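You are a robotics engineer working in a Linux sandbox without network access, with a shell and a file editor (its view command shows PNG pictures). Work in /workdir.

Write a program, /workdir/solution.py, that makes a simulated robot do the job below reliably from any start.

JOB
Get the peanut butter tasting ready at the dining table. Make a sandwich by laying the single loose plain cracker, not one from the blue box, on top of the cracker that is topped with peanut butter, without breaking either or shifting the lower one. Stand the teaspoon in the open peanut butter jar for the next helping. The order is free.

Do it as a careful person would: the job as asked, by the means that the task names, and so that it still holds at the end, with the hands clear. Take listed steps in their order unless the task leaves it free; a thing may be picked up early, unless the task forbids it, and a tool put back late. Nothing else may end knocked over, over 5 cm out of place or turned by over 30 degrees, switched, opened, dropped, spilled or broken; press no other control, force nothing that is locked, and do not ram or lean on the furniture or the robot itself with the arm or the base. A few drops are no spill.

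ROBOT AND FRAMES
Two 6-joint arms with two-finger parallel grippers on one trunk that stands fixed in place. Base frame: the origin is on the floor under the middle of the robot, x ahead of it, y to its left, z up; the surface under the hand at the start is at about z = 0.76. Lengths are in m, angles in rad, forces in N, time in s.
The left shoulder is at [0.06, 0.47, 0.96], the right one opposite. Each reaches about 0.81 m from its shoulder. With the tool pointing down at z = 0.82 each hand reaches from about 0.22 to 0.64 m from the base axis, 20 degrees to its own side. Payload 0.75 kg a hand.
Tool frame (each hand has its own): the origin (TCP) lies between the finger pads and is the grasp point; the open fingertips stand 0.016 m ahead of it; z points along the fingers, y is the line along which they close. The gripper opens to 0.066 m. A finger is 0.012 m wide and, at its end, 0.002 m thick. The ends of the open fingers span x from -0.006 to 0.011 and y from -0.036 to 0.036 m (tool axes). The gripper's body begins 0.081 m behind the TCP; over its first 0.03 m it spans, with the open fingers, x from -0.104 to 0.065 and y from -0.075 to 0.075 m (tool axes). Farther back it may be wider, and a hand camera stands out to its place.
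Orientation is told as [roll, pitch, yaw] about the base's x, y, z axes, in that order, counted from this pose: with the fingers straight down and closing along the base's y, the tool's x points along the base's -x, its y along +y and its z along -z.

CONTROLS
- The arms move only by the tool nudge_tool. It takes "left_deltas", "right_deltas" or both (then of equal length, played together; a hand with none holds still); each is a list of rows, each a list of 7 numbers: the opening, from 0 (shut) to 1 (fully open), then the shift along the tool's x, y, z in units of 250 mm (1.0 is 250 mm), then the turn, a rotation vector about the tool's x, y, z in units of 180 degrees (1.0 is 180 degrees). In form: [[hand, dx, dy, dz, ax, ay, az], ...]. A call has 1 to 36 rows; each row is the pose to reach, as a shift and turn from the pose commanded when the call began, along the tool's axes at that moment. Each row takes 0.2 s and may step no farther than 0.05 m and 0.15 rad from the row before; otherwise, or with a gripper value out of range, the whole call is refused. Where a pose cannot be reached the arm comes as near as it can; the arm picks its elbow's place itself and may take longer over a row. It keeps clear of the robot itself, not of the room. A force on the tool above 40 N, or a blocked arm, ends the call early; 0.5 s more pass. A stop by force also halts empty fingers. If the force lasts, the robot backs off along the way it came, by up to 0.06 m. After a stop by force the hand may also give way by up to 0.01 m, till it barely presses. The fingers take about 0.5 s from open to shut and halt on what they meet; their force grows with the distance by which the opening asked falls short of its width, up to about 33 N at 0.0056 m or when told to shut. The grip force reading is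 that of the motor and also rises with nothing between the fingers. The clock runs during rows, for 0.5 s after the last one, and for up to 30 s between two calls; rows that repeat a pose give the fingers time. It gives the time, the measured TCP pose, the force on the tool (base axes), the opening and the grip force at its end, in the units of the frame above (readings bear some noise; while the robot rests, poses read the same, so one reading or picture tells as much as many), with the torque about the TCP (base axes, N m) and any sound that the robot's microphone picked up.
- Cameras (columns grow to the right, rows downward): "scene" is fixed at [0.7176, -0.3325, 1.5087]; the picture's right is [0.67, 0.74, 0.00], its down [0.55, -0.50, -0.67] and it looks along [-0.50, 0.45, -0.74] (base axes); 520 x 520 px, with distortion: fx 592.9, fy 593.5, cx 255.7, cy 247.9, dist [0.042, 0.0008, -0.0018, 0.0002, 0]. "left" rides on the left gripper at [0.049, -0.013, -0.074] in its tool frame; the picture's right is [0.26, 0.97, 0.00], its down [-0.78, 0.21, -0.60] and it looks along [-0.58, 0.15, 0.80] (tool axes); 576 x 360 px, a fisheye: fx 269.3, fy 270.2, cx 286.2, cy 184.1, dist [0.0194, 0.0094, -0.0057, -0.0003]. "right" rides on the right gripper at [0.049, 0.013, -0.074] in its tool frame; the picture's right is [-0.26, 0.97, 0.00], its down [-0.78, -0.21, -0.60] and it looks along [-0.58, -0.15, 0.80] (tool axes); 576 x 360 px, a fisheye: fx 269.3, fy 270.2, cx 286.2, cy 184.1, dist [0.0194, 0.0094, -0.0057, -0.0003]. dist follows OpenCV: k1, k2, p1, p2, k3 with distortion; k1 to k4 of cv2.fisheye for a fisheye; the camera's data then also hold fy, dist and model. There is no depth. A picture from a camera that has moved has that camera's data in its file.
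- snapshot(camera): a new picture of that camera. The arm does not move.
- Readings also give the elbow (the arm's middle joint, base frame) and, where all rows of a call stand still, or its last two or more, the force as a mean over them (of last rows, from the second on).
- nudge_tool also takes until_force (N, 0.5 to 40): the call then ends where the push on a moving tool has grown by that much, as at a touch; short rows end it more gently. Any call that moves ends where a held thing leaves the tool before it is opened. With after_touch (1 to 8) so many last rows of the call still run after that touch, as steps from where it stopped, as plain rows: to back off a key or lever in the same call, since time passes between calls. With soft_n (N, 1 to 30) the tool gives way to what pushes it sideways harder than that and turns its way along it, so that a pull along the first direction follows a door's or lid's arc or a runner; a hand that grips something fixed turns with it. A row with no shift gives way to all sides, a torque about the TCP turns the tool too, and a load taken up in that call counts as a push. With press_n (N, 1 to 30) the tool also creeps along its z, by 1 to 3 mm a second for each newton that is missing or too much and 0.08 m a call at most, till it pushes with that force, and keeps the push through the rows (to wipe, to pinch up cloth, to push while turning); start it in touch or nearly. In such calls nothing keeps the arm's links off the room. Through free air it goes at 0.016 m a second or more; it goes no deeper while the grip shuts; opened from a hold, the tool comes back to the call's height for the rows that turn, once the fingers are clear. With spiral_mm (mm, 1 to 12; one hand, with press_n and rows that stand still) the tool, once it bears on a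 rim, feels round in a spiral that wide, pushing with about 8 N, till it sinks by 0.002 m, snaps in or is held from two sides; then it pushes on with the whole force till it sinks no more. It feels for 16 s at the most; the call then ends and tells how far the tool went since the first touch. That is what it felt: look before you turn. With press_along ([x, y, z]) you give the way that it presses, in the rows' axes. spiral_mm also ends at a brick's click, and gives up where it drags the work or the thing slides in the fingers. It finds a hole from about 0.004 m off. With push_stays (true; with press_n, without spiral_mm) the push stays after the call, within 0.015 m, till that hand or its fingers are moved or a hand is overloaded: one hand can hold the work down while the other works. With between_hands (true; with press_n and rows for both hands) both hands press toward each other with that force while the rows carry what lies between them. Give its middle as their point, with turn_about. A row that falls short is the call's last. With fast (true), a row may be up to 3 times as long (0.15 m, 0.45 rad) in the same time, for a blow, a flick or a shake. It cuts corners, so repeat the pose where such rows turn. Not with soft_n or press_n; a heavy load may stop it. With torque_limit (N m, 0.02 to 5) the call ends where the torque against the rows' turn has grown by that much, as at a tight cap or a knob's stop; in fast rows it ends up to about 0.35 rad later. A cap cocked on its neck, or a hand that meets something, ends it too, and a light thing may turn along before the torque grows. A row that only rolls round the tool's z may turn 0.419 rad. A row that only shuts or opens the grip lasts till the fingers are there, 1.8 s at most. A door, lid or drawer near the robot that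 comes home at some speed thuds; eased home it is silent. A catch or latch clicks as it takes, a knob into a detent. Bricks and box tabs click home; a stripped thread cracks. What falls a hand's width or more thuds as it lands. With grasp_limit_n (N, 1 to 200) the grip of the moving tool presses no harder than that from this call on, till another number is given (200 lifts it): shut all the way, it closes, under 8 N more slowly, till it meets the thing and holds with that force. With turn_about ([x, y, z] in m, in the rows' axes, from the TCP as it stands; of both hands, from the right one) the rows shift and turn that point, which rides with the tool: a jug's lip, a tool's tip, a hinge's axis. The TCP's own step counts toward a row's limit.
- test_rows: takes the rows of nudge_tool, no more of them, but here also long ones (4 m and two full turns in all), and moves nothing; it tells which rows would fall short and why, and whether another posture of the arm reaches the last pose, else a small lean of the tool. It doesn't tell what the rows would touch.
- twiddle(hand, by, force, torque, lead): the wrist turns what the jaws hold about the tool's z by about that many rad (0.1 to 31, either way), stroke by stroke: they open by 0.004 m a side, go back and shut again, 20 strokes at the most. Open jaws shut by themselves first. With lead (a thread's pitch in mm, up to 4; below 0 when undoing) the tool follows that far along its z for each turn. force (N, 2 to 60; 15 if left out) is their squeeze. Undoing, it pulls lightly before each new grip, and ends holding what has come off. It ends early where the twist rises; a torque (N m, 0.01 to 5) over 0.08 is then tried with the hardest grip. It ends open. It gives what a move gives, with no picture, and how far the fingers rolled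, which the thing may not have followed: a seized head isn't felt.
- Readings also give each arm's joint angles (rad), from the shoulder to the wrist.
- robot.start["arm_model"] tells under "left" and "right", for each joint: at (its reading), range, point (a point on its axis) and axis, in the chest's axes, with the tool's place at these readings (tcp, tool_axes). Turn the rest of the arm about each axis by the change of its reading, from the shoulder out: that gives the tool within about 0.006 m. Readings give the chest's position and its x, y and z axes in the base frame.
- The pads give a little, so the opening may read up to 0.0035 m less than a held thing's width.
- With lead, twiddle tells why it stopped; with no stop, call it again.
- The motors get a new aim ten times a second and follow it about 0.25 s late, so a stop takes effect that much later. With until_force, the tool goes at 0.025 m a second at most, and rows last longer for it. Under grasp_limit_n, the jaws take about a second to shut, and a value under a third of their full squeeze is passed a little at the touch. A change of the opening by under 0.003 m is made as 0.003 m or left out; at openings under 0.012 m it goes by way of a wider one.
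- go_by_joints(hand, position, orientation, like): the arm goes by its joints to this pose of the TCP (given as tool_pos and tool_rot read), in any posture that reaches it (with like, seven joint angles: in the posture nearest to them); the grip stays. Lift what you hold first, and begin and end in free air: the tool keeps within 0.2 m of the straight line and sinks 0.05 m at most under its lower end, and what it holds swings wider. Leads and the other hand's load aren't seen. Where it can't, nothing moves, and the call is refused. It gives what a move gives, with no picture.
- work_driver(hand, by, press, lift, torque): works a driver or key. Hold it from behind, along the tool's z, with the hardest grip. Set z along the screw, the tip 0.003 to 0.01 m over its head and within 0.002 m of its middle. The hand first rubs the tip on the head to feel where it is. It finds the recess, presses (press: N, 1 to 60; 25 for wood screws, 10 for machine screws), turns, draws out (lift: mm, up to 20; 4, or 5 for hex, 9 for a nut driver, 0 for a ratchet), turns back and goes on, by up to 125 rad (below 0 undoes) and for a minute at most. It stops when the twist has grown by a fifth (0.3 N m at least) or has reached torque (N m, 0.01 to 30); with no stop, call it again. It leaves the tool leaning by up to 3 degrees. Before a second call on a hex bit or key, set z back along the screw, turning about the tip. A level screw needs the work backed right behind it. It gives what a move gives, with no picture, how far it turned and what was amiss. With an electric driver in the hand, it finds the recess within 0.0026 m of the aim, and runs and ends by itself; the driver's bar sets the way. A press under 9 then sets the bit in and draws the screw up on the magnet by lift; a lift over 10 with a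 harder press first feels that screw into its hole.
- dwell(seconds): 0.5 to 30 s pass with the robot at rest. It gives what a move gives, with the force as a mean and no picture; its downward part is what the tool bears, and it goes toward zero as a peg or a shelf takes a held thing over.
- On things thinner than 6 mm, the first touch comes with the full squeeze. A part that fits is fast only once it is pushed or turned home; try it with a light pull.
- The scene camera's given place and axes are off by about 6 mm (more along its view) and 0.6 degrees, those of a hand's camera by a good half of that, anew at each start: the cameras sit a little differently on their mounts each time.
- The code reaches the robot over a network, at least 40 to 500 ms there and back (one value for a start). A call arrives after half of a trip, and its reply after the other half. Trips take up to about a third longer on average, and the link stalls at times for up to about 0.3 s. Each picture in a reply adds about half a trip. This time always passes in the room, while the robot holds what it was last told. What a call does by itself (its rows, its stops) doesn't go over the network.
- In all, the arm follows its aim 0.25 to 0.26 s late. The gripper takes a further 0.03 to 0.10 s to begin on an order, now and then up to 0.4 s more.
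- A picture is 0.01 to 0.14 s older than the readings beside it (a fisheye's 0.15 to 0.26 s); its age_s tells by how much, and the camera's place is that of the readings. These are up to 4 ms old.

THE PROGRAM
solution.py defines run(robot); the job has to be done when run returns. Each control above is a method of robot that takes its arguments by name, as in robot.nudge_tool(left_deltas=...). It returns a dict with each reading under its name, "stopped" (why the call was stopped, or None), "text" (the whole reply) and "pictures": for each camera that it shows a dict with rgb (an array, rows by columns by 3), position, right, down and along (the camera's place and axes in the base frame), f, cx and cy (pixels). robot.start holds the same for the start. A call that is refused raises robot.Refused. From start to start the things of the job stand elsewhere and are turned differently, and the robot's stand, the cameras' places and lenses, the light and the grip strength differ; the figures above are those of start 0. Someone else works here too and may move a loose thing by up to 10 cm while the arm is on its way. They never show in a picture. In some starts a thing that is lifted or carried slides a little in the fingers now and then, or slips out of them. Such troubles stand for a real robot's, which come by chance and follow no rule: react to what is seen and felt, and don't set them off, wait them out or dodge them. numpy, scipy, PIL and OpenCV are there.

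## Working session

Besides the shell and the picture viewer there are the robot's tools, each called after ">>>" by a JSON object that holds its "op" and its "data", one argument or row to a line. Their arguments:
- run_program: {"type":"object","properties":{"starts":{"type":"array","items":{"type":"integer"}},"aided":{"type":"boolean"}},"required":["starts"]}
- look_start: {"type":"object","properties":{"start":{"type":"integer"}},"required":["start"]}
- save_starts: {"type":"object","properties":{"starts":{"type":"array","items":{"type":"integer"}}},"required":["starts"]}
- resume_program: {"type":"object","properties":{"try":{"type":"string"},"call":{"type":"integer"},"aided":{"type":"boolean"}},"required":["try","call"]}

Start 0 reads:
clock: 0.0
left_tool_pos: [0.3196, 0.1527, 1.042]
left_tool_rot: [0.009, 0.009, -0.002]
left_contact_force: [0.7, -0.5, -0.6]
left_ft_torque: [-0.01, -0.05, -0.02]
left_opening: 0.0659
left_grip_force: 0.1
left_joint angles: [0.885, 0.18, 0.0, 1.401, 0.002, 1.574, 0.883]
left_elbow: [0.1311, 0.383, 1.245]
right_tool_pos: [0.2644, -0.1197, 1.0697]
right_tool_rot: [-0.011, 0.007, 0.0]
right_contact_force: [-0.2, 0.7, 0.9]
right_ft_torque: [0.02, -0.01, -0.01]
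right_opening: 0.0659
right_grip_force: 0.0
right_joint angles: [1.042, 0.169, 0.0, 1.323, 0.002, 1.662, 1.04]
right_elbow: [0.1148, -0.3761, 1.2461]
chest position: [0.0001, -0.0001, 0.9602]
chest axes: [[1.0, -0.0004, 0.0], [0.0004, 1.0, 0.0], [0.0, 0.0, 1.0]]
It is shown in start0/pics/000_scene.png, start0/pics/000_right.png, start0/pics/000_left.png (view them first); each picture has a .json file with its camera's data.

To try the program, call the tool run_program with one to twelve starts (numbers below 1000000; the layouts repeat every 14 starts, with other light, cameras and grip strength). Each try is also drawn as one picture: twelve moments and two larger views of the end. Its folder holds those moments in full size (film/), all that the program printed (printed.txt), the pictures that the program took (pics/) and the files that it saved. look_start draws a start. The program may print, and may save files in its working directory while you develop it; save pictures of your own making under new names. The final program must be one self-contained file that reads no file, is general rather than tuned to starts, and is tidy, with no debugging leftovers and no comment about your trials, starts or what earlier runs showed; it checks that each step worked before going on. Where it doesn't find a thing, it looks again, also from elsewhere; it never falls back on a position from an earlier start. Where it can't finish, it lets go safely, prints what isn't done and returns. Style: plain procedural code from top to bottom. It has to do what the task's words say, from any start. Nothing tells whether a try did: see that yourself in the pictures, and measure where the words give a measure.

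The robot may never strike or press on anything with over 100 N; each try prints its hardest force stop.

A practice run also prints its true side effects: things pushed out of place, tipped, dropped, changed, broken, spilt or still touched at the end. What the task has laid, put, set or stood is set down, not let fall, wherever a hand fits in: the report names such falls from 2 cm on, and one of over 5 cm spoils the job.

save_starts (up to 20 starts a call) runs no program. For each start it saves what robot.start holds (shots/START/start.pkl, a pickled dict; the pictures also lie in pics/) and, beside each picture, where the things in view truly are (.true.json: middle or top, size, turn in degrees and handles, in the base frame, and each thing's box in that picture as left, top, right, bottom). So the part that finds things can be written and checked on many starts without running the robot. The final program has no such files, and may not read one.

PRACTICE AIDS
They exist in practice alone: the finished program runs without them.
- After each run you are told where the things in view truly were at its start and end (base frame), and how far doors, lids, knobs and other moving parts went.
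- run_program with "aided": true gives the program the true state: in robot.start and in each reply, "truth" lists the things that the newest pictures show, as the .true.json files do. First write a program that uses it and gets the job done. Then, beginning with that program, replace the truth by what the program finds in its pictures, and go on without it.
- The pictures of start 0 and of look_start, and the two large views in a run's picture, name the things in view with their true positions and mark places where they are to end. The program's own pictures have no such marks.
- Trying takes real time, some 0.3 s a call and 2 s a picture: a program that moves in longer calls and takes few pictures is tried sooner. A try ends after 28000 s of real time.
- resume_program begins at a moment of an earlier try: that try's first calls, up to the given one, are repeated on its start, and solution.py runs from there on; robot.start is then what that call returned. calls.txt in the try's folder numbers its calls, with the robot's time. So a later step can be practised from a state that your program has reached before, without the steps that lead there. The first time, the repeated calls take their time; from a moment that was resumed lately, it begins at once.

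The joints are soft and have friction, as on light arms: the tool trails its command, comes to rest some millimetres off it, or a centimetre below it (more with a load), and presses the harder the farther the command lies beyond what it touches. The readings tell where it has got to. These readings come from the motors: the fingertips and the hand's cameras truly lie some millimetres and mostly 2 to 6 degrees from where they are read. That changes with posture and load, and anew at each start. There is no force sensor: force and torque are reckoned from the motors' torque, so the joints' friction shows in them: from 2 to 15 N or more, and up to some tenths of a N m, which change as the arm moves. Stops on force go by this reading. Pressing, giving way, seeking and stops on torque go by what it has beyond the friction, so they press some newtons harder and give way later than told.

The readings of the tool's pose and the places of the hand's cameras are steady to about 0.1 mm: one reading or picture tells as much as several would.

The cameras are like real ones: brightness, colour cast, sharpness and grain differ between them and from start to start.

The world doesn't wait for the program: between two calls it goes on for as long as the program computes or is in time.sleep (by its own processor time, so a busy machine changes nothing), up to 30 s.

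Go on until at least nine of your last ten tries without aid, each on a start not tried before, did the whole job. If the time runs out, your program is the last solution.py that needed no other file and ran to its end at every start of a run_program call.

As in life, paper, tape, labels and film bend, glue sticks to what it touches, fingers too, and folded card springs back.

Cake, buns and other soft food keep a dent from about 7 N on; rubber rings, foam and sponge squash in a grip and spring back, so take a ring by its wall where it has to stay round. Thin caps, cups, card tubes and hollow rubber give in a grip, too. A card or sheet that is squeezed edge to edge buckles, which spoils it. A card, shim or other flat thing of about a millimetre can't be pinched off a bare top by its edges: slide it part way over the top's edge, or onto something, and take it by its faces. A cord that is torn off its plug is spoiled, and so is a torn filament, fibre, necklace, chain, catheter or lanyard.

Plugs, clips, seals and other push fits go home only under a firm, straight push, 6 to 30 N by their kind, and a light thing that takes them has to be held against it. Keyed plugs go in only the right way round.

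```bash
cd /workdir; ls -laR . | head -50; cat start0/pics/*.json; nproc; python3 -c "import cv2, scipy, numpy; print(cv2.__version__, scipy.__version__, numpy.__version__)"
```

```text
.:
total 16
drwxr-xr-x  4 agent agent 4096 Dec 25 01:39 .
drwxr-xr-x 22 root  root  4096 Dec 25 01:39 ..
drwxr-xr-x  2 agent agent 4096 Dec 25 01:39 pics
drwxr-xr-x  3 agent agent 4096 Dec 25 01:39 start0

./pics:
total 8
drwxr-xr-x 2 agent agent 4096 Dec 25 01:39 .
drwxr-xr-x 4 agent agent 4096 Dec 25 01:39 ..

./start0:
total 12
drwxr-xr-x 3 agent agent 4096 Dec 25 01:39 .
drwxr-xr-x 4 agent agent 4096 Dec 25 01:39 ..
drwxr-xr-x 2 agent agent 4096 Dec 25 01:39 pics

./start0/pics:
total 1020
drwxr-xr-x 2 agent agent   4096 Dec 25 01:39 .
drwxr-xr-x 3 agent agent   4096 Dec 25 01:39 ..
-rw-r--r-- 1 agent agent    272 Jan  1  1970 000_left.json
-rw-r--r-- 1 agent agent 336151 Jan  1  1970 000_left.png
-rw-r--r-- 1 agent agent    277 Jan  1  1970 000_right.json
-rw-r--r-- 1 agent agent 307032 Jan  1  1970 000_right.png
-rw-r--r-- 1 agent agent    274 Jan  1  1970 000_scene.json
-rw-r--r-- 1 agent agent 375276 Jan  1  1970 000_scene.png
{"position": [0.2712, 0.1389, 1.1153], "right": [-0.2528, 0.9674, 0.0121], "down": [0.7817, 0.197, 0.5917], "along": [0.5701, 0.159, -0.806], "f": 269.3, "cx": 286.2, "cy": 184.1, "fy": 270.2, "dist": [0.0194, 0.0094, -0.0057, -0.0003], "model": "fisheye", "age_s": 0.218}{"position": [0.2171, -0.1076, 1.1443], "right": [0.257, 0.9664, -0.0105], "down": [0.7795, -0.2009, 0.5932], "along": [0.5711, -0.1607, -0.8049], "f": 269.3, "cx": 286.2, "cy": 184.1, "fy": 270.2, "dist": [0.0194, 0.0094, -0.0057, -0.0003], "model": "fisheye", "age_s": 0.242}{"position": [0.7176, -0.3325, 1.5087], "right": [0.6736, 0.7391, 0.0], "down": [0.5471, -0.4986, -0.6724], "along":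 [-0.497, 0.4529, -0.7402], "f": 592.9, "cx": 255.7, "cy": 247.9, "fy": 593.5, "dist": [0.042, 0.0008, -0.0018, 0.0002, 0], "model": "radial", "age_s": 0.071}2
4.12.0 1.16.1 2.3.5
```

View /workdir/start0/pics/000_scene.png

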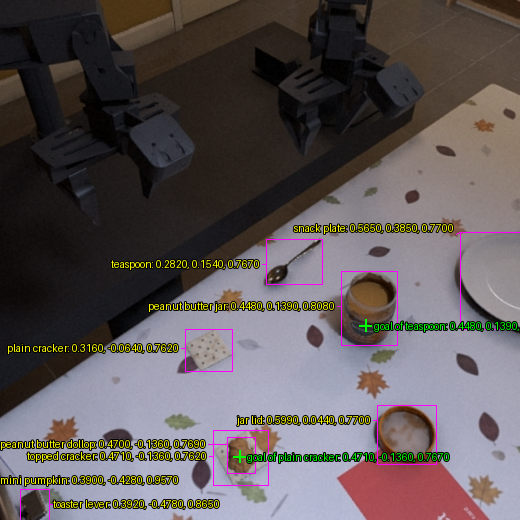

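View /workdir/start0/pics/000_right.png

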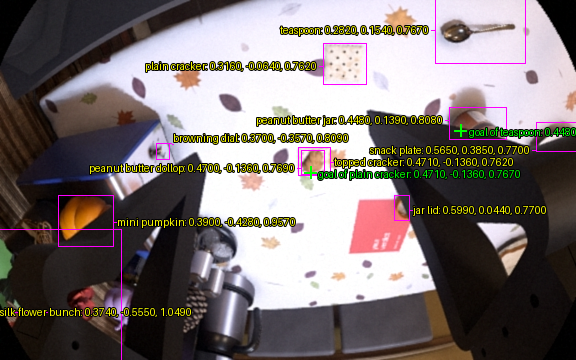

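View /workdir/start0/pics/000_left.png

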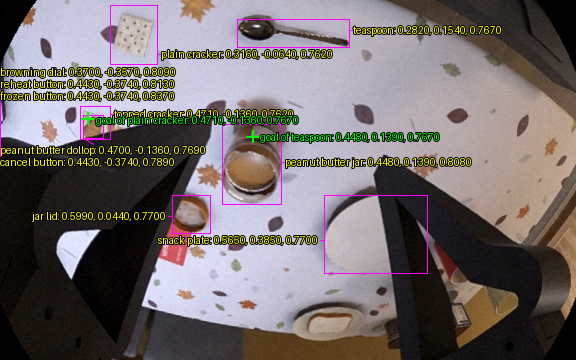

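>>> {"op": "save_starts", "data": {
  "starts": [0,1,2,3,4,5,6,7,8,9,10,11,12,13,14,15,16,17,18,19]
}}

```text
shots/0: start.pkl, pics/000_scene.true.json, pics/000_right.true.json, pics/000_left.true.json
shots/1: start.pkl, pics/000_scene.true.json, pics/000_right.true.json, pics/000_left.true.json
shots/2: start.pkl, pics/000_scene.true.json, pics/000_right.true.json, pics/000_left.true.json
shots/3: start.pkl, pics/000_scene.true.json, pics/000_right.true.json, pics/000_left.true.json
shots/4: start.pkl, pics/000_scene.true.json, pics/000_right.true.json, pics/000_left.true.json
shots/5: start.pkl, pics/000_scene.true.json, pics/000_right.true.json, pics/000_left.true.json
shots/6: start.pkl, pics/000_scene.true.json, pics/000_right.true.json, pics/000_left.true.json
shots/7: start.pkl, pics/000_scene.true.json, pics/000_right.true.json, pics/000_left.true.json
shots/8: start.pkl, pics/000_scene.true.json, pics/000_right.true.json, pics/000_left.true.json
shots/9: start.pkl, pics/000_scene.true.json, pics/000_right.true.json, pics/000_left.true.json
shots/10: start.pkl, pics/000_scene.true.json, pics/000_right.true.json, pics/000_left.true.json
shots/11: start.pkl, pics/000_scene.true.json, pics/000_right.true.json, pics/000_left.true.json
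shots/12: start.pkl, pics/000_scene.true.json, pics/000_right.true.json, pics/000_left.true.json
shots/13: start.pkl, pics/000_scene.true.json, pics/000_right.true.json, pics/000_left.true.json
shots/14: start.pkl, pics/000_scene.true.json, pics/000_right.true.json, pics/000_left.true.json
shots/15: start.pkl, pics/000_scene.true.json, pics/000_right.true.json, pics/000_left.true.json
shots/16: start.pkl, pics/000_scene.true.json, pics/000_right.true.json, pics/000_left.true.json
shots/17: start.pkl, pics/000_scene.true.json, pics/000_right.true.json, pics/000_left.true.json
shots/18: start.pkl, pics/000_scene.true.json, pics/000_right.true.json, pics/000_left.true.json
shots/19: start.pkl, pics/000_scene.true.json, pics/000_right.true.json, pics/000_left.true.json
```

```bash
cd /workdir; ls -R shots/0; cat shots/0/pics/000_scene.true.json; echo; cat shots/0/pics/000_left.true.json; python3 -c "
import pickle
d=pickle.load(open('shots/0/start.pkl','rb'))
for k,v in d.items():
    if k=='pictures':
        for c,p in v.items(): print(c,{a:(b if a!='rgb' else b.shape) for a,b in p.items()})
    else: print(k,':',v)
"
```

```text
shots/0:
pics
start.pkl

shots/0/pics:
000_left.json
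000_left.png
000_left.true.json
000_right.json
000_right.png
000_right.true.json
000_scene.json
000_scene.png
000_scene.true.json
{"time_s": 0.0, "things": [{"name": "plain cracker", "centre": [0.316, -0.064, 0.762], "size": [0.053, 0.053, 0.004], "yaw": -11.0, "tilt": 0, "foot_top_z": [0.76, 0.764], "box": [185, 329, 232, 371]}, {"name": "topped cracker", "centre": [0.471, -0.136, 0.762], "size": [0.053, 0.053, 0.004], "yaw": 169.0, "tilt": 0, "foot_top_z": [0.76, 0.764], "box": [213, 430, 268, 485]}, {"name": "teaspoon", "centre": [0.282, 0.154, 0.767], "size": [0.14, 0.029, 0.014], "yaw": -85.0, "tilt": 0, "foot_top_z": [0.76, 0.774], "handles": [[0.28, 0.173, 0.767]], "box": [266, 239, 322, 284]}, {"name": "peanut butter jar", "centre": [0.448, 0.139, 0.808], "size": [0.072, 0.071, 0.096], "yaw": 26.0, "tilt": 0, "foot_top_z": [0.76, 0.856], "box": [341, 271, 397, 345]}, {"name": "mini pumpkin", "centre": [0.39, -0.428, 0.957], "size": [0.109, 0.109, 0.07], "yaw": -160.0, "tilt": 0, "foot_top_z": [0.922, 0.992], "box": [-20, 467, -1, 523]}, {"name": "peanut butter dollop", "centre": [0.47, -0.136, 0.769], "corners": [[0.475, -0.154, 0.768], [0.486, -0.13, 0.77], [0.458, -0.122, 0.769], [0.451, -0.132, 0.768]], "top_z": 0.776, "box": [227, 437, 255, 473]}, {"name": "browning dial", "centre": [0.37, -0.357, 0.809], "handles": [[0.371, -0.355, 0.809]], "moves": "turns", "axis": [-0.14, -0.99, 0.0], "pivot": [0.369, -0.365, 0.809], "now": 100.0, "shut_open": [0.0, 250.0]}, {"name": "frozen button", "centre": [0.443, -0.374, 0.837], "handles": [[0.443, -0.372, 0.837]], "moves": "slides", "axis": [-0.14, -0.99, 0.0], "now": -0.0, "shut_open": [0.0, 0.002]}, {"name": "reheat button", "centre": [0.443, -0.374, 0.813], "handles": [[0.443, -0.372, 0.813]], "moves": "slides", "axis":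 [-0.14, -0.99, 0.0], "now": -0.0, "shut_open": [0.0, 0.002]}, {"name": "jar lid", "centre": [0.599, 0.044, 0.77], "size": [0.073, 0.073, 0.018], "yaw": 180.0, "tilt": 180, "foot_top_z": [0.76, 0.779], "box": [377, 405, 436, 464]}, {"name": "cancel button", "centre": [0.443, -0.374, 0.789], "handles": [[0.443, -0.372, 0.789]], "moves": "slides", "axis": [-0.14, -0.99, 0.0], "now": -0.0, "shut_open": [0.0, 0.002]}, {"name": "toaster lever", "centre": [0.392, -0.478, 0.865], "handles": [[0.409, -0.356, 0.893]], "moves": "slides", "axis": [0.0, 0.0, -1.0], "now": -0.0, "shut_open": [0.0, 0.06], "box": [20, 489, 49, 522]}, {"name": "silk flower bunch", "centre": [0.374, -0.555, 1.049], "size": [0.288, 0.231, 0.242], "yaw": 180.0, "tilt": 0, "foot_top_z": [0.928, 1.17]}, {"name": "snack plate", "centre": [0.565, 0.385, 0.77], "size": [0.2, 0.197, 0.02], "yaw": 180.0, "tilt": 0, "foot_top_z": [0.76, 0.78], "box": [460, 232, 529, 329]}]}
{"time_s": 0.0, "things": [{"name": "plain cracker", "centre": [0.316, -0.064, 0.762], "size": [0.053, 0.053, 0.004], "yaw": -11.0, "tilt": 0, "foot_top_z": [0.76, 0.764], "box": [110, 5, 157, 64]}, {"name": "topped cracker", "centre": [0.471, -0.136, 0.762], "size": [0.053, 0.053, 0.004], "yaw": 169.0, "tilt": 0, "foot_top_z": [0.76, 0.764], "box": [80, 106, 110, 139]}, {"name": "teaspoon", "centre": [0.282, 0.154, 0.767], "size": [0.14, 0.029, 0.014], "yaw": -85.0, "tilt": 0, "foot_top_z": [0.76, 0.774], "handles": [[0.28, 0.173, 0.767]], "box": [237, 19, 349, 47]}, {"name": "peanut butter jar", "centre": [0.448, 0.139, 0.808], "size": [0.072, 0.071, 0.096], "yaw": 26.0, "tilt": 0, "foot_top_z": [0.76, 0.856], "box": [222, 124, 281, 204]}, {"name": "mini pumpkin", "centre": [0.39, -0.428, 0.957], "size": [0.109, 0.109, 0.07], "yaw": -160.0, "tilt":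 0, "foot_top_z": [0.922, 0.992]}, {"name": "peanut butter dollop", "centre": [0.47, -0.136, 0.769], "corners": [[0.475, -0.154, 0.768], [0.486, -0.13, 0.77], [0.458, -0.122, 0.769], [0.451, -0.132, 0.768]], "top_z": 0.776, "box": [83, 115, 103, 138]}, {"name": "browning dial", "centre": [0.37, -0.357, 0.809], "handles": [[0.371, -0.355, 0.809]], "moves": "turns", "axis": [-0.14, -0.99, 0.0], "pivot": [0.369, -0.365, 0.809], "now": 100.0, "shut_open": [0.0, 250.0], "box": [-17, 61, -3, 83]}, {"name": "frozen button", "centre": [0.443, -0.374, 0.837], "handles": [[0.443, -0.372, 0.837]], "moves": "slides", "axis": [-0.14, -0.99, 0.0], "now": -0.0, "shut_open": [0.0, 0.002], "box": [-24, 111, -18, 121]}, {"name": "reheat button", "centre": [0.443, -0.374, 0.813], "handles": [[0.443, -0.372, 0.813]], "moves": "slides", "axis": [-0.14, -0.99, 0.0], "now": -0.0, "shut_open": [0.0, 0.002], "box": [-16, 106, -9, 116]}, {"name": "jar lid", "centre": [0.599, 0.044, 0.77], "size": [0.073, 0.073, 0.018], "yaw": 180.0, "tilt": 180, "foot_top_z": [0.76, 0.779], "box": [172, 195, 210, 233]}, {"name": "cancel button", "centre": [0.443, -0.374, 0.789], "handles": [[0.443, -0.372, 0.789]], "moves": "slides", "axis": [-0.14, -0.99, 0.0], "now": -0.0, "shut_open": [0.0, 0.002], "box": [-7, 101, 0, 111]}, {"name": "toaster lever", "centre": [0.392, -0.478, 0.865], "handles": [[0.409, -0.356, 0.893]], "moves": "slides", "axis": [0.0, 0.0, -1.0], "now": -0.0, "shut_open": [0.0, 0.06]}, {"name": "silk flower bunch", "centre": [0.374, -0.555, 1.049], "size": [0.288, 0.231, 0.242], "yaw": 180.0, "tilt": 0, "foot_top_z": [0.928, 1.17]}, {"name": "snack plate", "centre": [0.565, 0.385, 0.77], "size": [0.2, 0.197, 0.02], "yaw": 180.0, "tilt": 0, "foot_top_z": [0.76, 0.78], "box": [324, 195, 427, 273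]}]}stopped : None
text : clock: 0.0
left_tool_pos: [0.3196, 0.1527, 1.042]
left_tool_rot: [0.009, 0.009, -0.002]
left_contact_force: [0.7, -0.5, -0.6]
left_ft_torque: [-0.01, -0.05, -0.02]
left_opening: 0.0659
left_grip_force: 0.1
left_joint angles: [0.885, 0.18, 0.0, 1.401, 0.002, 1.574, 0.883]
left_elbow: [0.1311, 0.383, 1.245]
right_tool_pos: [0.2644, -0.1197, 1.0697]
right_tool_rot: [-0.011, 0.007, 0.0]
right_contact_force: [-0.2, 0.7, 0.9]
right_ft_torque: [0.02, -0.01, -0.01]
right_opening: 0.0659
right_grip_force: 0.0
right_joint angles: [1.042, 0.169, 0.0, 1.323, 0.002, 1.662, 1.04]
right_elbow: [0.1148, -0.3761, 1.2461]
chest position: [0.0001, -0.0001, 0.9602]
chest axes: [[1.0, -0.0004, 0.0], [0.0004, 1.0, 0.0], [0.0, 0.0, 1.0]]
clock : 0.0
left_tool_pos : [0.3196, 0.1527, 1.042]
left_tool_rot : [0.009, 0.009, -0.002]
left_contact_force : [0.7, -0.5, -0.6]
left_ft_torque : [-0.01, -0.05, -0.02]
left_opening : 0.0659
left_grip_force : 0.1
left_joint angles : [0.885, 0.18, 0.0, 1.401, 0.002, 1.574, 0.883]
left_elbow : [0.1311, 0.383, 1.245]
right_tool_pos : [0.2644, -0.1197, 1.0697]
right_tool_rot : [-0.011, 0.007, 0.0]
right_contact_force : [-0.2, 0.7, 0.9]
right_ft_torque : [0.02, -0.01, -0.01]
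right_opening : 0.0659
right_grip_force : 0.0
right_joint angles : [1.042, 0.169, 0.0, 1.323, 0.002, 1.662, 1.04]
right_elbow : [0.1148, -0.3761, 1.2461]
chest position : [0.0001, -0.0001, 0.9602]
chest axes : [[1.0, -0.0004, 0.0], [0.0004, 1.0, 0.0], [0.0, 0.0, 1.0]]
scene {'position': array([ 0.7176, -0.3325,  1.5087]), 'right': array([0.6736, 0.7391, 0.    ]), 'down': array([ 0.5471, -0.4986, -0.6724]), 'along': array([-0.497 ,  0.4529, -0.7402]), 'f': 592.9, 'cx': 255.7, 'cy': 247.9, 'fy': 593.5, 'dist': array([ 0.042 ,  0.0008, -0.0018,  0.0002,  0.    ]), 'model': 'radial', 'age_s': 0.071, 'rgb': (520, 520, 3)}
right {'position': array([ 0.2171, -0.1076,  1.1443]), 'right': array([ 0.257 ,  0.9664, -0.0105]), 'down': array([ 0.7795, -0.2009,  0.5932]), 'along': array([ 0.5711, -0.1607, -0.8049]), 'f': 269.3, 'cx': 286.2, 'cy': 184.1, 'fy': 270.2, 'dist': array([ 0.0194,  0.0094, -0.0057, -0.0003]), 'model': 'fisheye', 'age_s': 0.242, 'rgb': (360, 576, 3)}
left {'position': array([0.2712, 0.1389, 1.1153]), 'right': array([-0.2528,  0.9674,  0.0121]), 'down': array([0.7817, 0.197 , 0.5917]), 'along': array([ 0.5701,  0.159 , -0.806 ]), 'f': 269.3, 'cx': 286.2, 'cy': 184.1, 'fy': 270.2, 'dist': array([ 0.0194,  0.0094, -0.0057, -0.0003]), 'model': 'fisheye', 'age_s': 0.218, 'rgb': (360, 576, 3)}
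arm_model : {'left': {'at': [0.88471, 0.17994, 0.0, 1.40098, 0.00122, 1.57411, 0.88279], 'range': [[-3.05433, 3.05433], [-1.81514, 1.22173], [0.0, 0.0], [0.03491, 3.10669], [-3.05433, 3.05433], [-1.8326, 2.19911], [-3.05433, 3.05433]], 'point': [[0.06, 0.47, -0.048], [0.06, 0.47, 0.0], [0.06, 0.47, 0.0], [0.1311, 0.3831, 0.2845], [0.2578, 0.2284, 0.2825], [0.3212, 0.151, 0.2815], [0.3202, 0.152, 0.1768]], 'axis': [[0.0, 0.0, -1.0], [0.7737, 0.6335, 0.0], [0.0, 0.0, 0.0], [0.7737, 0.6335, 0.0], [-0.6335, 0.7737, 0.01], [0.7737, 0.6335, -0.0013], [0.0094, -0.0095, 0.9999]], 'slides': [False, False, False, False, False, False, False], 'tcp': [0.3194, 0.1529, 0.0818], 'tool_axes': [[-1.0, 0.0011, 0.0086], [0.0012, 1.0, 0.0095], [-0.0086, 0.0095, -0.9999]]}, 'right': {'at': [1.04214, 0.16877, 0.0, 1.32313, 0.00105, 1.66208, 1.04039], 'range': [[-3.05433, 3.05433], [-1.81514, 1.22173], [0.0, 0.0], [0.03491, 3.10669], [-3.05433, 3.05433], [-1.8326, 2.19911], [-3.05433, 3.05433]], 'point': [[0.06, -0.47, -0.0481], [0.06, -0.47, 0.0], [0.06, -0.47, 0.0], [0.115, -0.3758, 0.2857], [0.2156, -0.2036, 0.3015], [0.2659, -0.1176, 0.3094], [0.2651, -0.1186, 0.2046]], 'axis': [[0.0, 0.0, 1.0], [-0.8635, 0.5043, 0.0], [0.0, 0.0, 0.0], [-0.8635, 0.5043, 0.0], [0.5028, 0.8608, 0.0788], [-0.8635, 0.5043, 0.0011], [-0.0071, -0.0101, -0.9999]], 'slides': [False, False, False, False, False, False, False], 'tcp': [0.2645, -0.1196, 0.1097], 'tool_axes': [[-1.0, -0.0011, 0.0063], [-0.0011, 0.9999, -0.0101], [-0.0063, -0.0101, -0.9999]]}}
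```

```bash
cd /workdir; cat > summ.py <<'E'
import pickle, json, sys, numpy as np
for s in range(20):
    d=pickle.load(open(f'shots/{s}/start.pkl','rb'))
    th={}
    for c in ['scene','left','right']:
        for t in json.load(open(f'shots/{s}/pics/000_{c}.true.json'))['things']:
            th.setdefault(t['name'],t)
    print('---',s,'L',d['left_tool_pos'],d['left_tool_rot'],'R',d['right_tool_pos'],d['right_tool_rot'],'cam',d['pictures']['scene']['position'], d['pictures']['scene']['rgb'].shape, round(d['pictures']['scene']['f']))
    for n,t in th.items():
        if 'moves' in t: continue
        print('   ',n,t['centre'],t.get('size'),t.get('yaw'),t.get('tilt'),t.get('handles',''),t.get('top_z',''))
E
python3 summ.py
python3 -c "
from PIL import Image
for k in range(2):
    W=Image.new('RGB',(520*4,520*3))
    for i in range(12):
        s=k*12+i
        if s<20: W.paste(Image.open(f'shots/{s}/pics/000_scene.png'),((i%4)*520,(i//4)*520))
    W.save(f'pics/scenes{k}.png')
"
```

```text
--- 0 L [0.3196, 0.1527, 1.042] [0.009, 0.009, -0.002] R [0.2644, -0.1197, 1.0697] [-0.011, 0.007, 0.0] cam [ 0.7176 -0.3325  1.5087] (520, 520, 3) 593
    plain cracker [0.316, -0.064, 0.762] [0.053, 0.053, 0.004] -11.0 0  
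    topped cracker [0.471, -0.136, 0.762] [0.053, 0.053, 0.004] 169.0 0  
    teaspoon [0.282, 0.154, 0.767] [0.14, 0.029, 0.014] -85.0 0 [[0.28, 0.173, 0.767]] 
    peanut butter jar [0.448, 0.139, 0.808] [0.072, 0.071, 0.096] 26.0 0  
    mini pumpkin [0.39, -0.428, 0.957] [0.109, 0.109, 0.07] -160.0 0  
    peanut butter dollop [0.47, -0.136, 0.769] None None None  0.776
    jar lid [0.599, 0.044, 0.77] [0.073, 0.073, 0.018] 180.0 180  
    silk flower bunch [0.374, -0.555, 1.049] [0.288, 0.231, 0.242] 180.0 0  
    snack plate [0.565, 0.385, 0.77] [0.2, 0.197, 0.02] 180.0 0  
--- 1 L [0.2853, 0.051, 1.0408] [0.011, 0.005, -0.002] R [0.3036, -0.1827, 1.1207] [-0.007, 0.003, 0.002] cam [ 0.915  -0.2998  1.4061] (520, 520, 3) 567
    plain cracker [0.398, -0.217, 0.762] [0.053, 0.053, 0.004] -130.0 0  
    topped cracker [0.49, -0.165, 0.762] [0.053, 0.053, 0.004] 161.0 0  
    teaspoon [0.376, -0.018, 0.767] [0.14, 0.029, 0.014] -93.0 0 [[0.377, 0.001, 0.767]] 
    peanut butter jar [0.357, 0.175, 0.808] [0.072, 0.071, 0.096] 56.0 0  
    mini pumpkin [0.39, -0.528, 0.957] [0.109, 0.109, 0.07] -160.0 0  
    peanut butter dollop [0.489, -0.165, 0.769] None None None  0.776
    jar lid [0.599, -0.056, 0.77] [0.073, 0.073, 0.018] 180.0 180  
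--- 2 L [0.2797, 0.0776, 1.091] [0.012, 0.007, 0.0] R [0.4219, -0.3321, 1.0423] [-0.006, 0.009, 0.002] cam [ 0.9531 -0.07    1.3644] (520, 520, 3) 540
    plain cracker [0.328, -0.137, 0.762] [0.053, 0.053, 0.004] -143.0 0  
    topped cracker [0.476, -0.236, 0.762] [0.053, 0.053, 0.004] -19.0 0  
    teaspoon [0.322, -0.008, 0.767] [0.14, 0.029, 0.014] -163.0 0 [[0.341, -0.002, 0.767]] 
    peanut butter jar [0.43, 0.119, 0.808] [0.072, 0.071, 0.096] -98.0 0  
    mini pumpkin [0.39, -0.528, 0.957] [0.109, 0.109, 0.07] -160.0 0  
    peanut butter dollop [0.477, -0.236, 0.769] None None None  0.776
    pepper shaker cap [0.603, -0.482, 0.864] [0.041, 0.041, 0.054] -180.0 0  
    pine cone [0.629, -0.509, 0.943] [0.08, 0.08, 0.093] -160.0 0  
    silk flower bunch [0.374, -0.655, 1.049] [0.288, 0.231, 0.242] 180.0 0  
    vase [0.38, -0.649, 0.976] [0.11, 0.104, 0.109] 180.0 0  
    pepper shaker [0.603, -0.482, 0.826] [0.054, 0.054, 0.118] 180.0 0  
--- 3 L [0.3402, 0.0991, 1.0409] [0.009, 0.009, -0.002] R [0.3109, -0.1696, 1.0929] [-0.007, 0.007, 0.002] cam [ 0.7464 -0.38    1.5516] (520, 520, 3) 536
    plain cracker [0.36, -0.122, 0.762] [0.053, 0.053, 0.004] 96.0 0  
    topped cracker [0.538, -0.183, 0.762] [0.053, 0.053, 0.004] -46.0 0  
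    teaspoon [0.28, 0.013, 0.767] [0.14, 0.029, 0.014] -83.0 0 [[0.277, 0.032, 0.767]] 
    peanut butter jar [0.385, 0.104, 0.808] [0.072, 0.071, 0.096] 163.0 0  
    peanut butter dollop [0.539, -0.184, 0.769] None None None  0.776
    snack plate [0.615, 0.235, 0.77] [0.2, 0.197, 0.02] 180.0 0  
--- 4 L [0.3448, 0.0817, 1.0411] [0.01, 0.009, -0.002] R [0.2912, -0.2016, 1.1357] [-0.009, 0.007, 0.0] cam [0.8667 0.1365 1.4771] (520, 520, 3) 621
    plain cracker [0.293, -0.233, 0.762] [0.053, 0.053, 0.004] 98.0 0  
    topped cracker [0.486, -0.231, 0.762] [0.053, 0.053, 0.004] -156.0 0  
    teaspoon [0.361, 0.088, 0.767] [0.14, 0.029, 0.014] 24.0 0 [[0.343, 0.08, 0.767]] 
    peanut butter jar [0.377, -0.039, 0.808] [0.072, 0.071, 0.096] 167.0 0  
    mini pumpkin [0.39, -0.528, 0.957] [0.109, 0.109, 0.07] -160.0 0  
    jar lid [0.599, -0.056, 0.77] [0.073, 0.073, 0.018] 180.0 180  
    snack plate [0.565, 0.285, 0.77] [0.2, 0.197, 0.02] 180.0 0  
    peanut butter dollop [0.485, -0.232, 0.769] None None None  0.776
--- 5 L [0.2882, 0.0375, 1.0414] [0.012, 0.005, -0.002] R [0.3605, -0.2124, 1.0425] [-0.009, 0.008, 0.002] cam [ 0.8826 -0.2138  1.4992] (520, 520, 3) 564
    plain cracker [0.318, -0.191, 0.762] [0.053, 0.053, 0.004] 178.0 0  
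    topped cracker [0.494, -0.258, 0.762] [0.053, 0.053, 0.004] -142.0 0  
    teaspoon [0.396, 0.131, 0.767] [0.14, 0.029, 0.014] -3.0 0 [[0.377, 0.132, 0.767]] 
    peanut butter jar [0.378, -0.028, 0.808] [0.072, 0.071, 0.096] 85.0 0  
    peanut butter dollop [0.493, -0.259, 0.769] None None None  0.776
    mini pumpkin [0.39, -0.528, 0.957] [0.109, 0.109, 0.07] -160.0 0  
    jar lid [0.599, -0.056, 0.77] [0.073, 0.073, 0.018] -180.0 180  
    silk flower bunch [0.374, -0.655, 1.049] [0.288, 0.231, 0.242] 180.0 0  
    pepper shaker [0.603, -0.482, 0.826] [0.054, 0.054, 0.118] 180.0 0  
    tasting card [0.67, -0.118, 0.76] None None None  0.76
    toaster [0.389, -0.601, 0.841] [0.174, 0.264, 0.162] 172.0 0  
--- 6 L [0.29, -0.005, 1.0397] [0.014, 0.007, -0.001] R [0.3915, -0.4071, 1.0734] [0.0, 0.008, 0.0] cam [-0.331  -0.4116  1.4091] (520, 520, 3) 548
    plain cracker [0.422, -0.253, 0.762] [0.053, 0.053, 0.004] -106.0 0  
    topped cracker [0.499, -0.282, 0.762] [0.053, 0.053, 0.004] -55.0 0  
    teaspoon [0.287, 0.065, 0.767] [0.14, 0.029, 0.014] 55.0 0 [[0.276, 0.049, 0.767]] 
    peanut butter jar [0.333, -0.091, 0.808] [0.072, 0.071, 0.096] 29.0 0  
    mini pumpkin [0.39, -0.628, 0.957] [0.109, 0.109, 0.07] -160.0 0  
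    silk flower bunch [0.374, -0.755, 1.049] [0.288, 0.231, 0.242] 180.0 0  
    pine cone [0.629, -0.609, 0.943] [0.08, 0.08, 0.093] -160.0 0  
    pepper shaker cap [0.603, -0.582, 0.864] [0.041, 0.041, 0.054] 180.0 0  
    peanut butter dollop [0.499, -0.283, 0.769] None None None  0.776
    vase [0.38, -0.749, 0.976] [0.11, 0.104, 0.109] 180.0 0  
    toaster [0.388, -0.701, 0.841] [0.174, 0.264, 0.162] 172.0 0  
--- 7 L [0.323, 0.1455, 1.0419] [0.01, 0.007, 0.0] R [0.263, -0.1226, 1.0978] [-0.009, 0.005, 0.0] cam [0.7208 0.2562 1.5551] (520, 520, 3) 723
    plain cracker [0.333, -0.039, 0.762] [0.053, 0.053, 0.004] -18.0 0  
    topped cracker [0.49, -0.153, 0.762] [0.053, 0.053, 0.004] -43.0 0  
    teaspoon [0.311, 0.096, 0.767] [0.14, 0.029, 0.014] 180.0 0 [[0.33, 0.096, 0.767]] 
    peanut butter jar [0.432, 0.021, 0.808] [0.072, 0.071, 0.096] -16.0 0  
    snack plate [0.565, 0.285, 0.77] [0.2, 0.197, 0.02] 180.0 0  
    peanut butter dollop [0.491, -0.154, 0.769] None None None  0.776
    jar lid [0.599, -0.056, 0.77] [0.073, 0.073, 0.018] 180.0 180  
--- 8 L [0.2676, 0.1115, 1.0731] [0.009, 0.005, -0.002] R [0.3041, -0.1816, 1.1265] [-0.009, 0.003, 0.002] cam [ 0.8331 -0.4636  1.4035] (520, 520, 3) 529
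    plain cracker [0.447, -0.013, 0.762] [0.053, 0.053, 0.004] 102.0 0  
    topped cracker [0.524, -0.217, 0.762] [0.053, 0.053, 0.004] -113.0 0  
    teaspoon [0.353, 0.013, 0.767] [0.14, 0.029, 0.014] -76.0 0 [[0.348, 0.032, 0.767]] 
    peanut butter jar [0.329, 0.144, 0.808] [0.072, 0.071, 0.096] -67.0 0  
    mini pumpkin [0.39, -0.528, 0.957] [0.109, 0.109, 0.07] -160.0 0  
    peanut butter dollop [0.524, -0.218, 0.769] None None None  0.776
--- 9 L [0.2898, 0.0181, 1.0405] [0.014, 0.005, -0.004] R [0.3535, -0.4107, 1.1459] [-0.002, 0.007, 0.003] cam [ 0.9505 -0.2946  1.461 ] (520, 520, 3) 524
    plain cracker [0.339, -0.293, 0.762] [0.053, 0.053, 0.004] -169.0 0  
    topped cracker [0.548, -0.314, 0.762] [0.053, 0.053, 0.004] -55.0 0  
    teaspoon [0.379, -0.085, 0.767] [0.14, 0.029, 0.014] -65.0 0 [[0.371, -0.068, 0.767]] 
    peanut butter jar [0.485, 0.05, 0.808] [0.072, 0.071, 0.096] 94.0 0  
    mini pumpkin [0.44, -0.578, 0.957] [0.109, 0.109, 0.07] -160.0 0  
    silk flower bunch [0.424, -0.705, 1.049] [0.288, 0.231, 0.242] 180.0 0  
    vase [0.43, -0.699, 0.976] [0.11, 0.104, 0.109] 180.0 0  
    toaster [0.438, -0.651, 0.841] [0.174, 0.264, 0.162] 172.0 0  
    pine cone [0.679, -0.559, 0.943] [0.08, 0.08, 0.093] -160.0 0  
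    painted pumpkin [0.642, -0.668, 0.983] [0.107, 0.107, 0.079] 180.0 0  
    pepper shaker cap [0.653, -0.532, 0.864] [0.041, 0.041, 0.054] 180.0 0  
--- 10 L [0.3448, 0.0813, 1.0407] [0.011, 0.009, -0.002] R [0.2816, -0.2152, 1.1417] [-0.009, 0.007, 0.0] cam [ 0.837  -0.3752  1.4698] (520, 520, 3) 518
    plain cracker [0.404, -0.152, 0.762] [0.053, 0.053, 0.004] -161.0 0  
    topped cracker [0.492, -0.263, 0.762] [0.053, 0.053, 0.004] -91.0 0  
    teaspoon [0.298, -0.018, 0.767] [0.14, 0.029, 0.014] 131.0 0 [[0.311, -0.033, 0.767]] 
    peanut butter jar [0.358, 0.143, 0.808] [0.072, 0.071, 0.096] -47.0 0  
    mini pumpkin [0.39, -0.528, 0.957] [0.109, 0.109, 0.07] -160.0 0  
    snack plate [0.565, 0.285, 0.77] [0.2, 0.197, 0.02] 180.0 0  
    jar lid [0.599, -0.056, 0.77] [0.073, 0.073, 0.018] 180.0 180  
    peanut butter dollop [0.492, -0.264, 0.769] None None None  0.776
    silk flower bunch [0.374, -0.655, 1.049] [0.288, 0.231, 0.242] 180.0 0  
--- 11 L [0.2887, 0.0294, 1.0403] [0.012, 0.005, -0.002] R [0.4023, -0.2877, 1.0422] [-0.005, 0.011, 0.002] cam [-0.2785 -0.411   1.3468] (520, 520, 3) 573
    plain cracker [0.325, -0.16, 0.762] [0.053, 0.053, 0.004] 29.0 0  
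    topped cracker [0.49, -0.213, 0.762] [0.053, 0.053, 0.004] -10.0 0  
    teaspoon [0.318, -0.073, 0.767] [0.14, 0.029, 0.014] 1.0 0 [[0.299, -0.073, 0.767]] 
    peanut butter jar [0.38, 0.078, 0.808] [0.072, 0.071, 0.096] 31.0 0  
    peanut butter dollop [0.491, -0.213, 0.769] None None None  0.776
    mini pumpkin [0.39, -0.628, 0.957] [0.109, 0.109, 0.07] -160.0 0  
    jar lid [0.599, -0.156, 0.77] [0.073, 0.073, 0.018] 180.0 180  
    tasting card [0.67, -0.218, 0.76] None None None  0.76
    pepper shaker cap [0.603, -0.582, 0.864] [0.041, 0.041, 0.054] 180.0 0  
    pine cone [0.629, -0.609, 0.943] [0.08, 0.08, 0.093] -160.0 0  
    snack plate [0.565, 0.185, 0.77] [0.2, 0.197, 0.02] 180.0 0  
    pepper shaker [0.603, -0.582, 0.826] [0.054, 0.054, 0.118] 180.0 0  
--- 12 L [0.2854, 0.0531, 1.0404] [0.014, 0.007, -0.002] R [0.3807, -0.291, 1.0804] [-0.006, 0.009, 0.002] cam [0.7602 0.422  1.3978] (520, 520, 3) 500
    plain cracker [0.329, -0.182, 0.762] [0.053, 0.053, 0.004] 0.0 0  
    topped cracker [0.522, -0.303, 0.762] [0.053, 0.053, 0.004] -58.0 0  
    teaspoon [0.261, 0.038, 0.767] [0.14, 0.029, 0.014] 98.0 0 [[0.264, 0.019, 0.767]] 
    peanut butter jar [0.356, 0.072, 0.808] [0.072, 0.071, 0.096] 72.0 0  
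    peanut butter dollop [0.523, -0.304, 0.769] None None None  0.776
    mini pumpkin [0.39, -0.628, 0.957] [0.109, 0.109, 0.07] -160.0 0  
    jar lid [0.599, -0.156, 0.77] [0.073, 0.073, 0.018] -180.0 180  
    snack plate [0.565, 0.185, 0.77] [0.2, 0.197, 0.02] 180.0 0  
    tasting card [0.67, -0.218, 0.76] None None None  0.76
--- 13 L [0.3393, 0.1014, 1.0414] [0.01, 0.009, -0.002] R [0.3632, -0.2065, 1.0423] [-0.005, 0.01, 0.002] cam [0.8669 0.1488 1.5236] (520, 520, 3) 692
    plain cracker [0.418, -0.155, 0.762] [0.053, 0.053, 0.004] 164.0 0  
    topped cracker [0.527, -0.186, 0.762] [0.053, 0.053, 0.004] 173.0 0  
    teaspoon [0.262, -0.016, 0.767] [0.14, 0.029, 0.014] -155.0 0 [[0.28, -0.008, 0.767]] 
    peanut butter jar [0.332, 0.14, 0.808] [0.072, 0.071, 0.096] -63.0 0  
    peanut butter dollop [0.526, -0.186, 0.769] None None None  0.776
    mini pumpkin [0.39, -0.528, 0.957] [0.109, 0.109, 0.07] -160.0 0  
    jar lid [0.599, -0.056, 0.77] [0.073, 0.073, 0.018] -180.0 180  
    snack plate [0.565, 0.285, 0.77] [0.2, 0.197, 0.02] 180.0 0  
    tasting card [0.67, -0.118, 0.76] None None None  0.76
    pepper shaker [0.603, -0.482, 0.826] [0.054, 0.054, 0.118] 180.0 0  
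    silk flower bunch [0.374, -0.655, 1.049] [0.288, 0.231, 0.242] 180.0 0  
--- 14 L [0.3278, 0.1342, 1.0412] [0.01, 0.009, 0.0] R [0.2723, -0.0993, 1.0716] [-0.009, 0.007, 0.002] cam [0.7764 0.483  1.366 ] (520, 520, 3) 672
    plain cracker [0.316, -0.064, 0.762] [0.053, 0.053, 0.004] -11.0 0  
    topped cracker [0.471, -0.136, 0.762] [0.053, 0.053, 0.004] 169.0 0  
    teaspoon [0.282, 0.154, 0.767] [0.14, 0.029, 0.014] -85.0 0 [[0.28, 0.173, 0.767]] 
    peanut butter jar [0.448, 0.139, 0.808] [0.072, 0.071, 0.096] 26.0 0  
    peanut butter dollop [0.47, -0.136, 0.769] None None None  0.776
    mini pumpkin [0.39, -0.428, 0.957] [0.109, 0.109, 0.07] -160.0 0  
    jar lid [0.599, 0.044, 0.77] [0.073, 0.073, 0.018] 180.0 180  
    snack plate [0.565, 0.385, 0.77] [0.2, 0.197, 0.02] 180.0 0  
    silk flower bunch [0.374, -0.555, 1.049] [0.288, 0.231, 0.242] 180.0 0  
--- 15 L [0.278, 0.0832, 1.0868] [0.01, 0.007, -0.002] R [0.3075, -0.1756, 1.0828] [-0.007, 0.003, 0.002] cam [0.7621 0.4904 1.3889] (520, 520, 3) 551
    plain cracker [0.398, -0.217, 0.762] [0.053, 0.053, 0.004] -130.0 0  
    topped cracker [0.49, -0.165, 0.762] [0.053, 0.053, 0.004] 161.0 0  
    teaspoon [0.376, -0.018, 0.767] [0.14, 0.029, 0.014] -93.0 0 [[0.377, 0.001, 0.767]] 
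    peanut butter jar [0.357, 0.175, 0.808] [0.072, 0.071, 0.096] 56.0 0  
    peanut butter dollop [0.489, -0.165, 0.769] None None None  0.776
    mini pumpkin [0.39, -0.528, 0.957] [0.109, 0.109, 0.07] -160.0 0  
    jar lid [0.599, -0.056, 0.77] [0.073, 0.073, 0.018] 180.0 180  
--- 16 L [0.28, 0.0759, 1.0702] [0.012, 0.007, 0.0] R [0.3599, -0.2138, 1.0424] [-0.009, 0.009, 0.002] cam [-0.0618 -0.3917  1.5976] (520, 520, 3) 690
    plain cracker [0.328, -0.137, 0.762] [0.053, 0.053, 0.004] -143.0 0  
    topped cracker [0.476, -0.236, 0.762] [0.053, 0.053, 0.004] -19.0 0  
    teaspoon [0.322, -0.008, 0.767] [0.14, 0.029, 0.014] -163.0 0 [[0.341, -0.002, 0.767]] 
    peanut butter jar [0.43, 0.119, 0.808] [0.072, 0.071, 0.096] -98.0 0  
    peanut butter dollop [0.477, -0.236, 0.769] None None None  0.776
    mini pumpkin [0.39, -0.528, 0.957] [0.109, 0.109, 0.07] -160.0 0  
    jar lid [0.599, -0.056, 0.77] [0.073, 0.073, 0.018] -180.0 180  
    pepper shaker cap [0.603, -0.482, 0.864] [0.041, 0.041, 0.054] -180.0 0  
    pine cone [0.629, -0.509, 0.943] [0.08, 0.08, 0.093] -160.0 0  
    silk flower bunch [0.374, -0.655, 1.049] [0.288, 0.231, 0.242] 180.0 0  
    tasting card [0.67, -0.118, 0.76] None None None  0.76
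--- 17 L [0.2811, 0.0735, 1.0728] [0.012, 0.005, -0.002] R [0.3593, -0.2145, 1.0639] [-0.007, 0.005, 0.002] cam [0.6704 0.4147 1.5307] (520, 520, 3) 561
    plain cracker [0.36, -0.122, 0.762] [0.053, 0.053, 0.004] 96.0 0  
    topped cracker [0.538, -0.183, 0.762] [0.053, 0.053, 0.004] -46.0 0  
    teaspoon [0.28, 0.013, 0.767] [0.14, 0.029, 0.014] -83.0 0 [[0.278, 0.032, 0.767]] 
    peanut butter jar [0.385, 0.104, 0.808] [0.072, 0.071, 0.096] 163.0 0  
    peanut butter dollop [0.539, -0.184, 0.769] None None None  0.776
    mini pumpkin [0.44, -0.578, 0.957] [0.109, 0.109, 0.07] -160.0 0  
    jar lid [0.649, -0.106, 0.77] [0.073, 0.073, 0.018] 180.0 180  
--- 18 L [0.2895, 0.0155, 1.0406] [0.012, 0.005, -0.004] R [0.3499, -0.3149, 1.1253] [-0.003, 0.007, 0.002] cam [1.032  0.2107 1.7754] (520, 520, 3) 723
    plain cracker [0.293, -0.233, 0.762] [0.053, 0.053, 0.004] 98.0 0  
    topped cracker [0.486, -0.231, 0.762] [0.053, 0.053, 0.004] -156.0 0  
    teaspoon [0.361, 0.088, 0.767] [0.14, 0.029, 0.014] 24.0 0 [[0.343, 0.08, 0.767]] 
    peanut butter jar [0.377, -0.039, 0.808] [0.072, 0.071, 0.096] 167.0 0  
    mini pumpkin [0.39, -0.528, 0.957] [0.109, 0.109, 0.07] -160.0 0  
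    silk flower bunch [0.374, -0.655, 1.049] [0.288, 0.231, 0.242] 180.0 0  
    vase [0.38, -0.649, 0.976] [0.11, 0.104, 0.109] 180.0 0  
    pine cone [0.629, -0.509, 0.943] [0.08, 0.08, 0.093] -160.0 0  
    peanut butter dollop [0.485, -0.232, 0.769] None None None  0.776
    pepper shaker cap [0.603, -0.482, 0.864] [0.041, 0.041, 0.054] 180.0 0  
    toaster [0.388, -0.601, 0.841] [0.174, 0.264, 0.162] 172.0 0  
--- 19 L [0.2816, 0.07, 1.0928] [0.012, 0.005, -0.002] R [0.303, -0.1833, 1.1122] [-0.009, 0.004, 0.002] cam [0.8429 0.3536 1.3945] (520, 520, 3) 560
    plain cracker [0.318, -0.191, 0.762] [0.053, 0.053, 0.004] 178.0 0  
    topped cracker [0.494, -0.258, 0.762] [0.053, 0.053, 0.004] -142.0 0  
    teaspoon [0.396, 0.131, 0.767] [0.14, 0.029, 0.014] -4.0 0 [[0.377, 0.132, 0.767]] 
    peanut butter jar [0.378, -0.028, 0.808] [0.072, 0.071, 0.096] 85.0 0  
    mini pumpkin [0.39, -0.528, 0.957] [0.109, 0.109, 0.07] -160.0 0  
    peanut butter dollop [0.493, -0.259, 0.769] None None None  0.776
```

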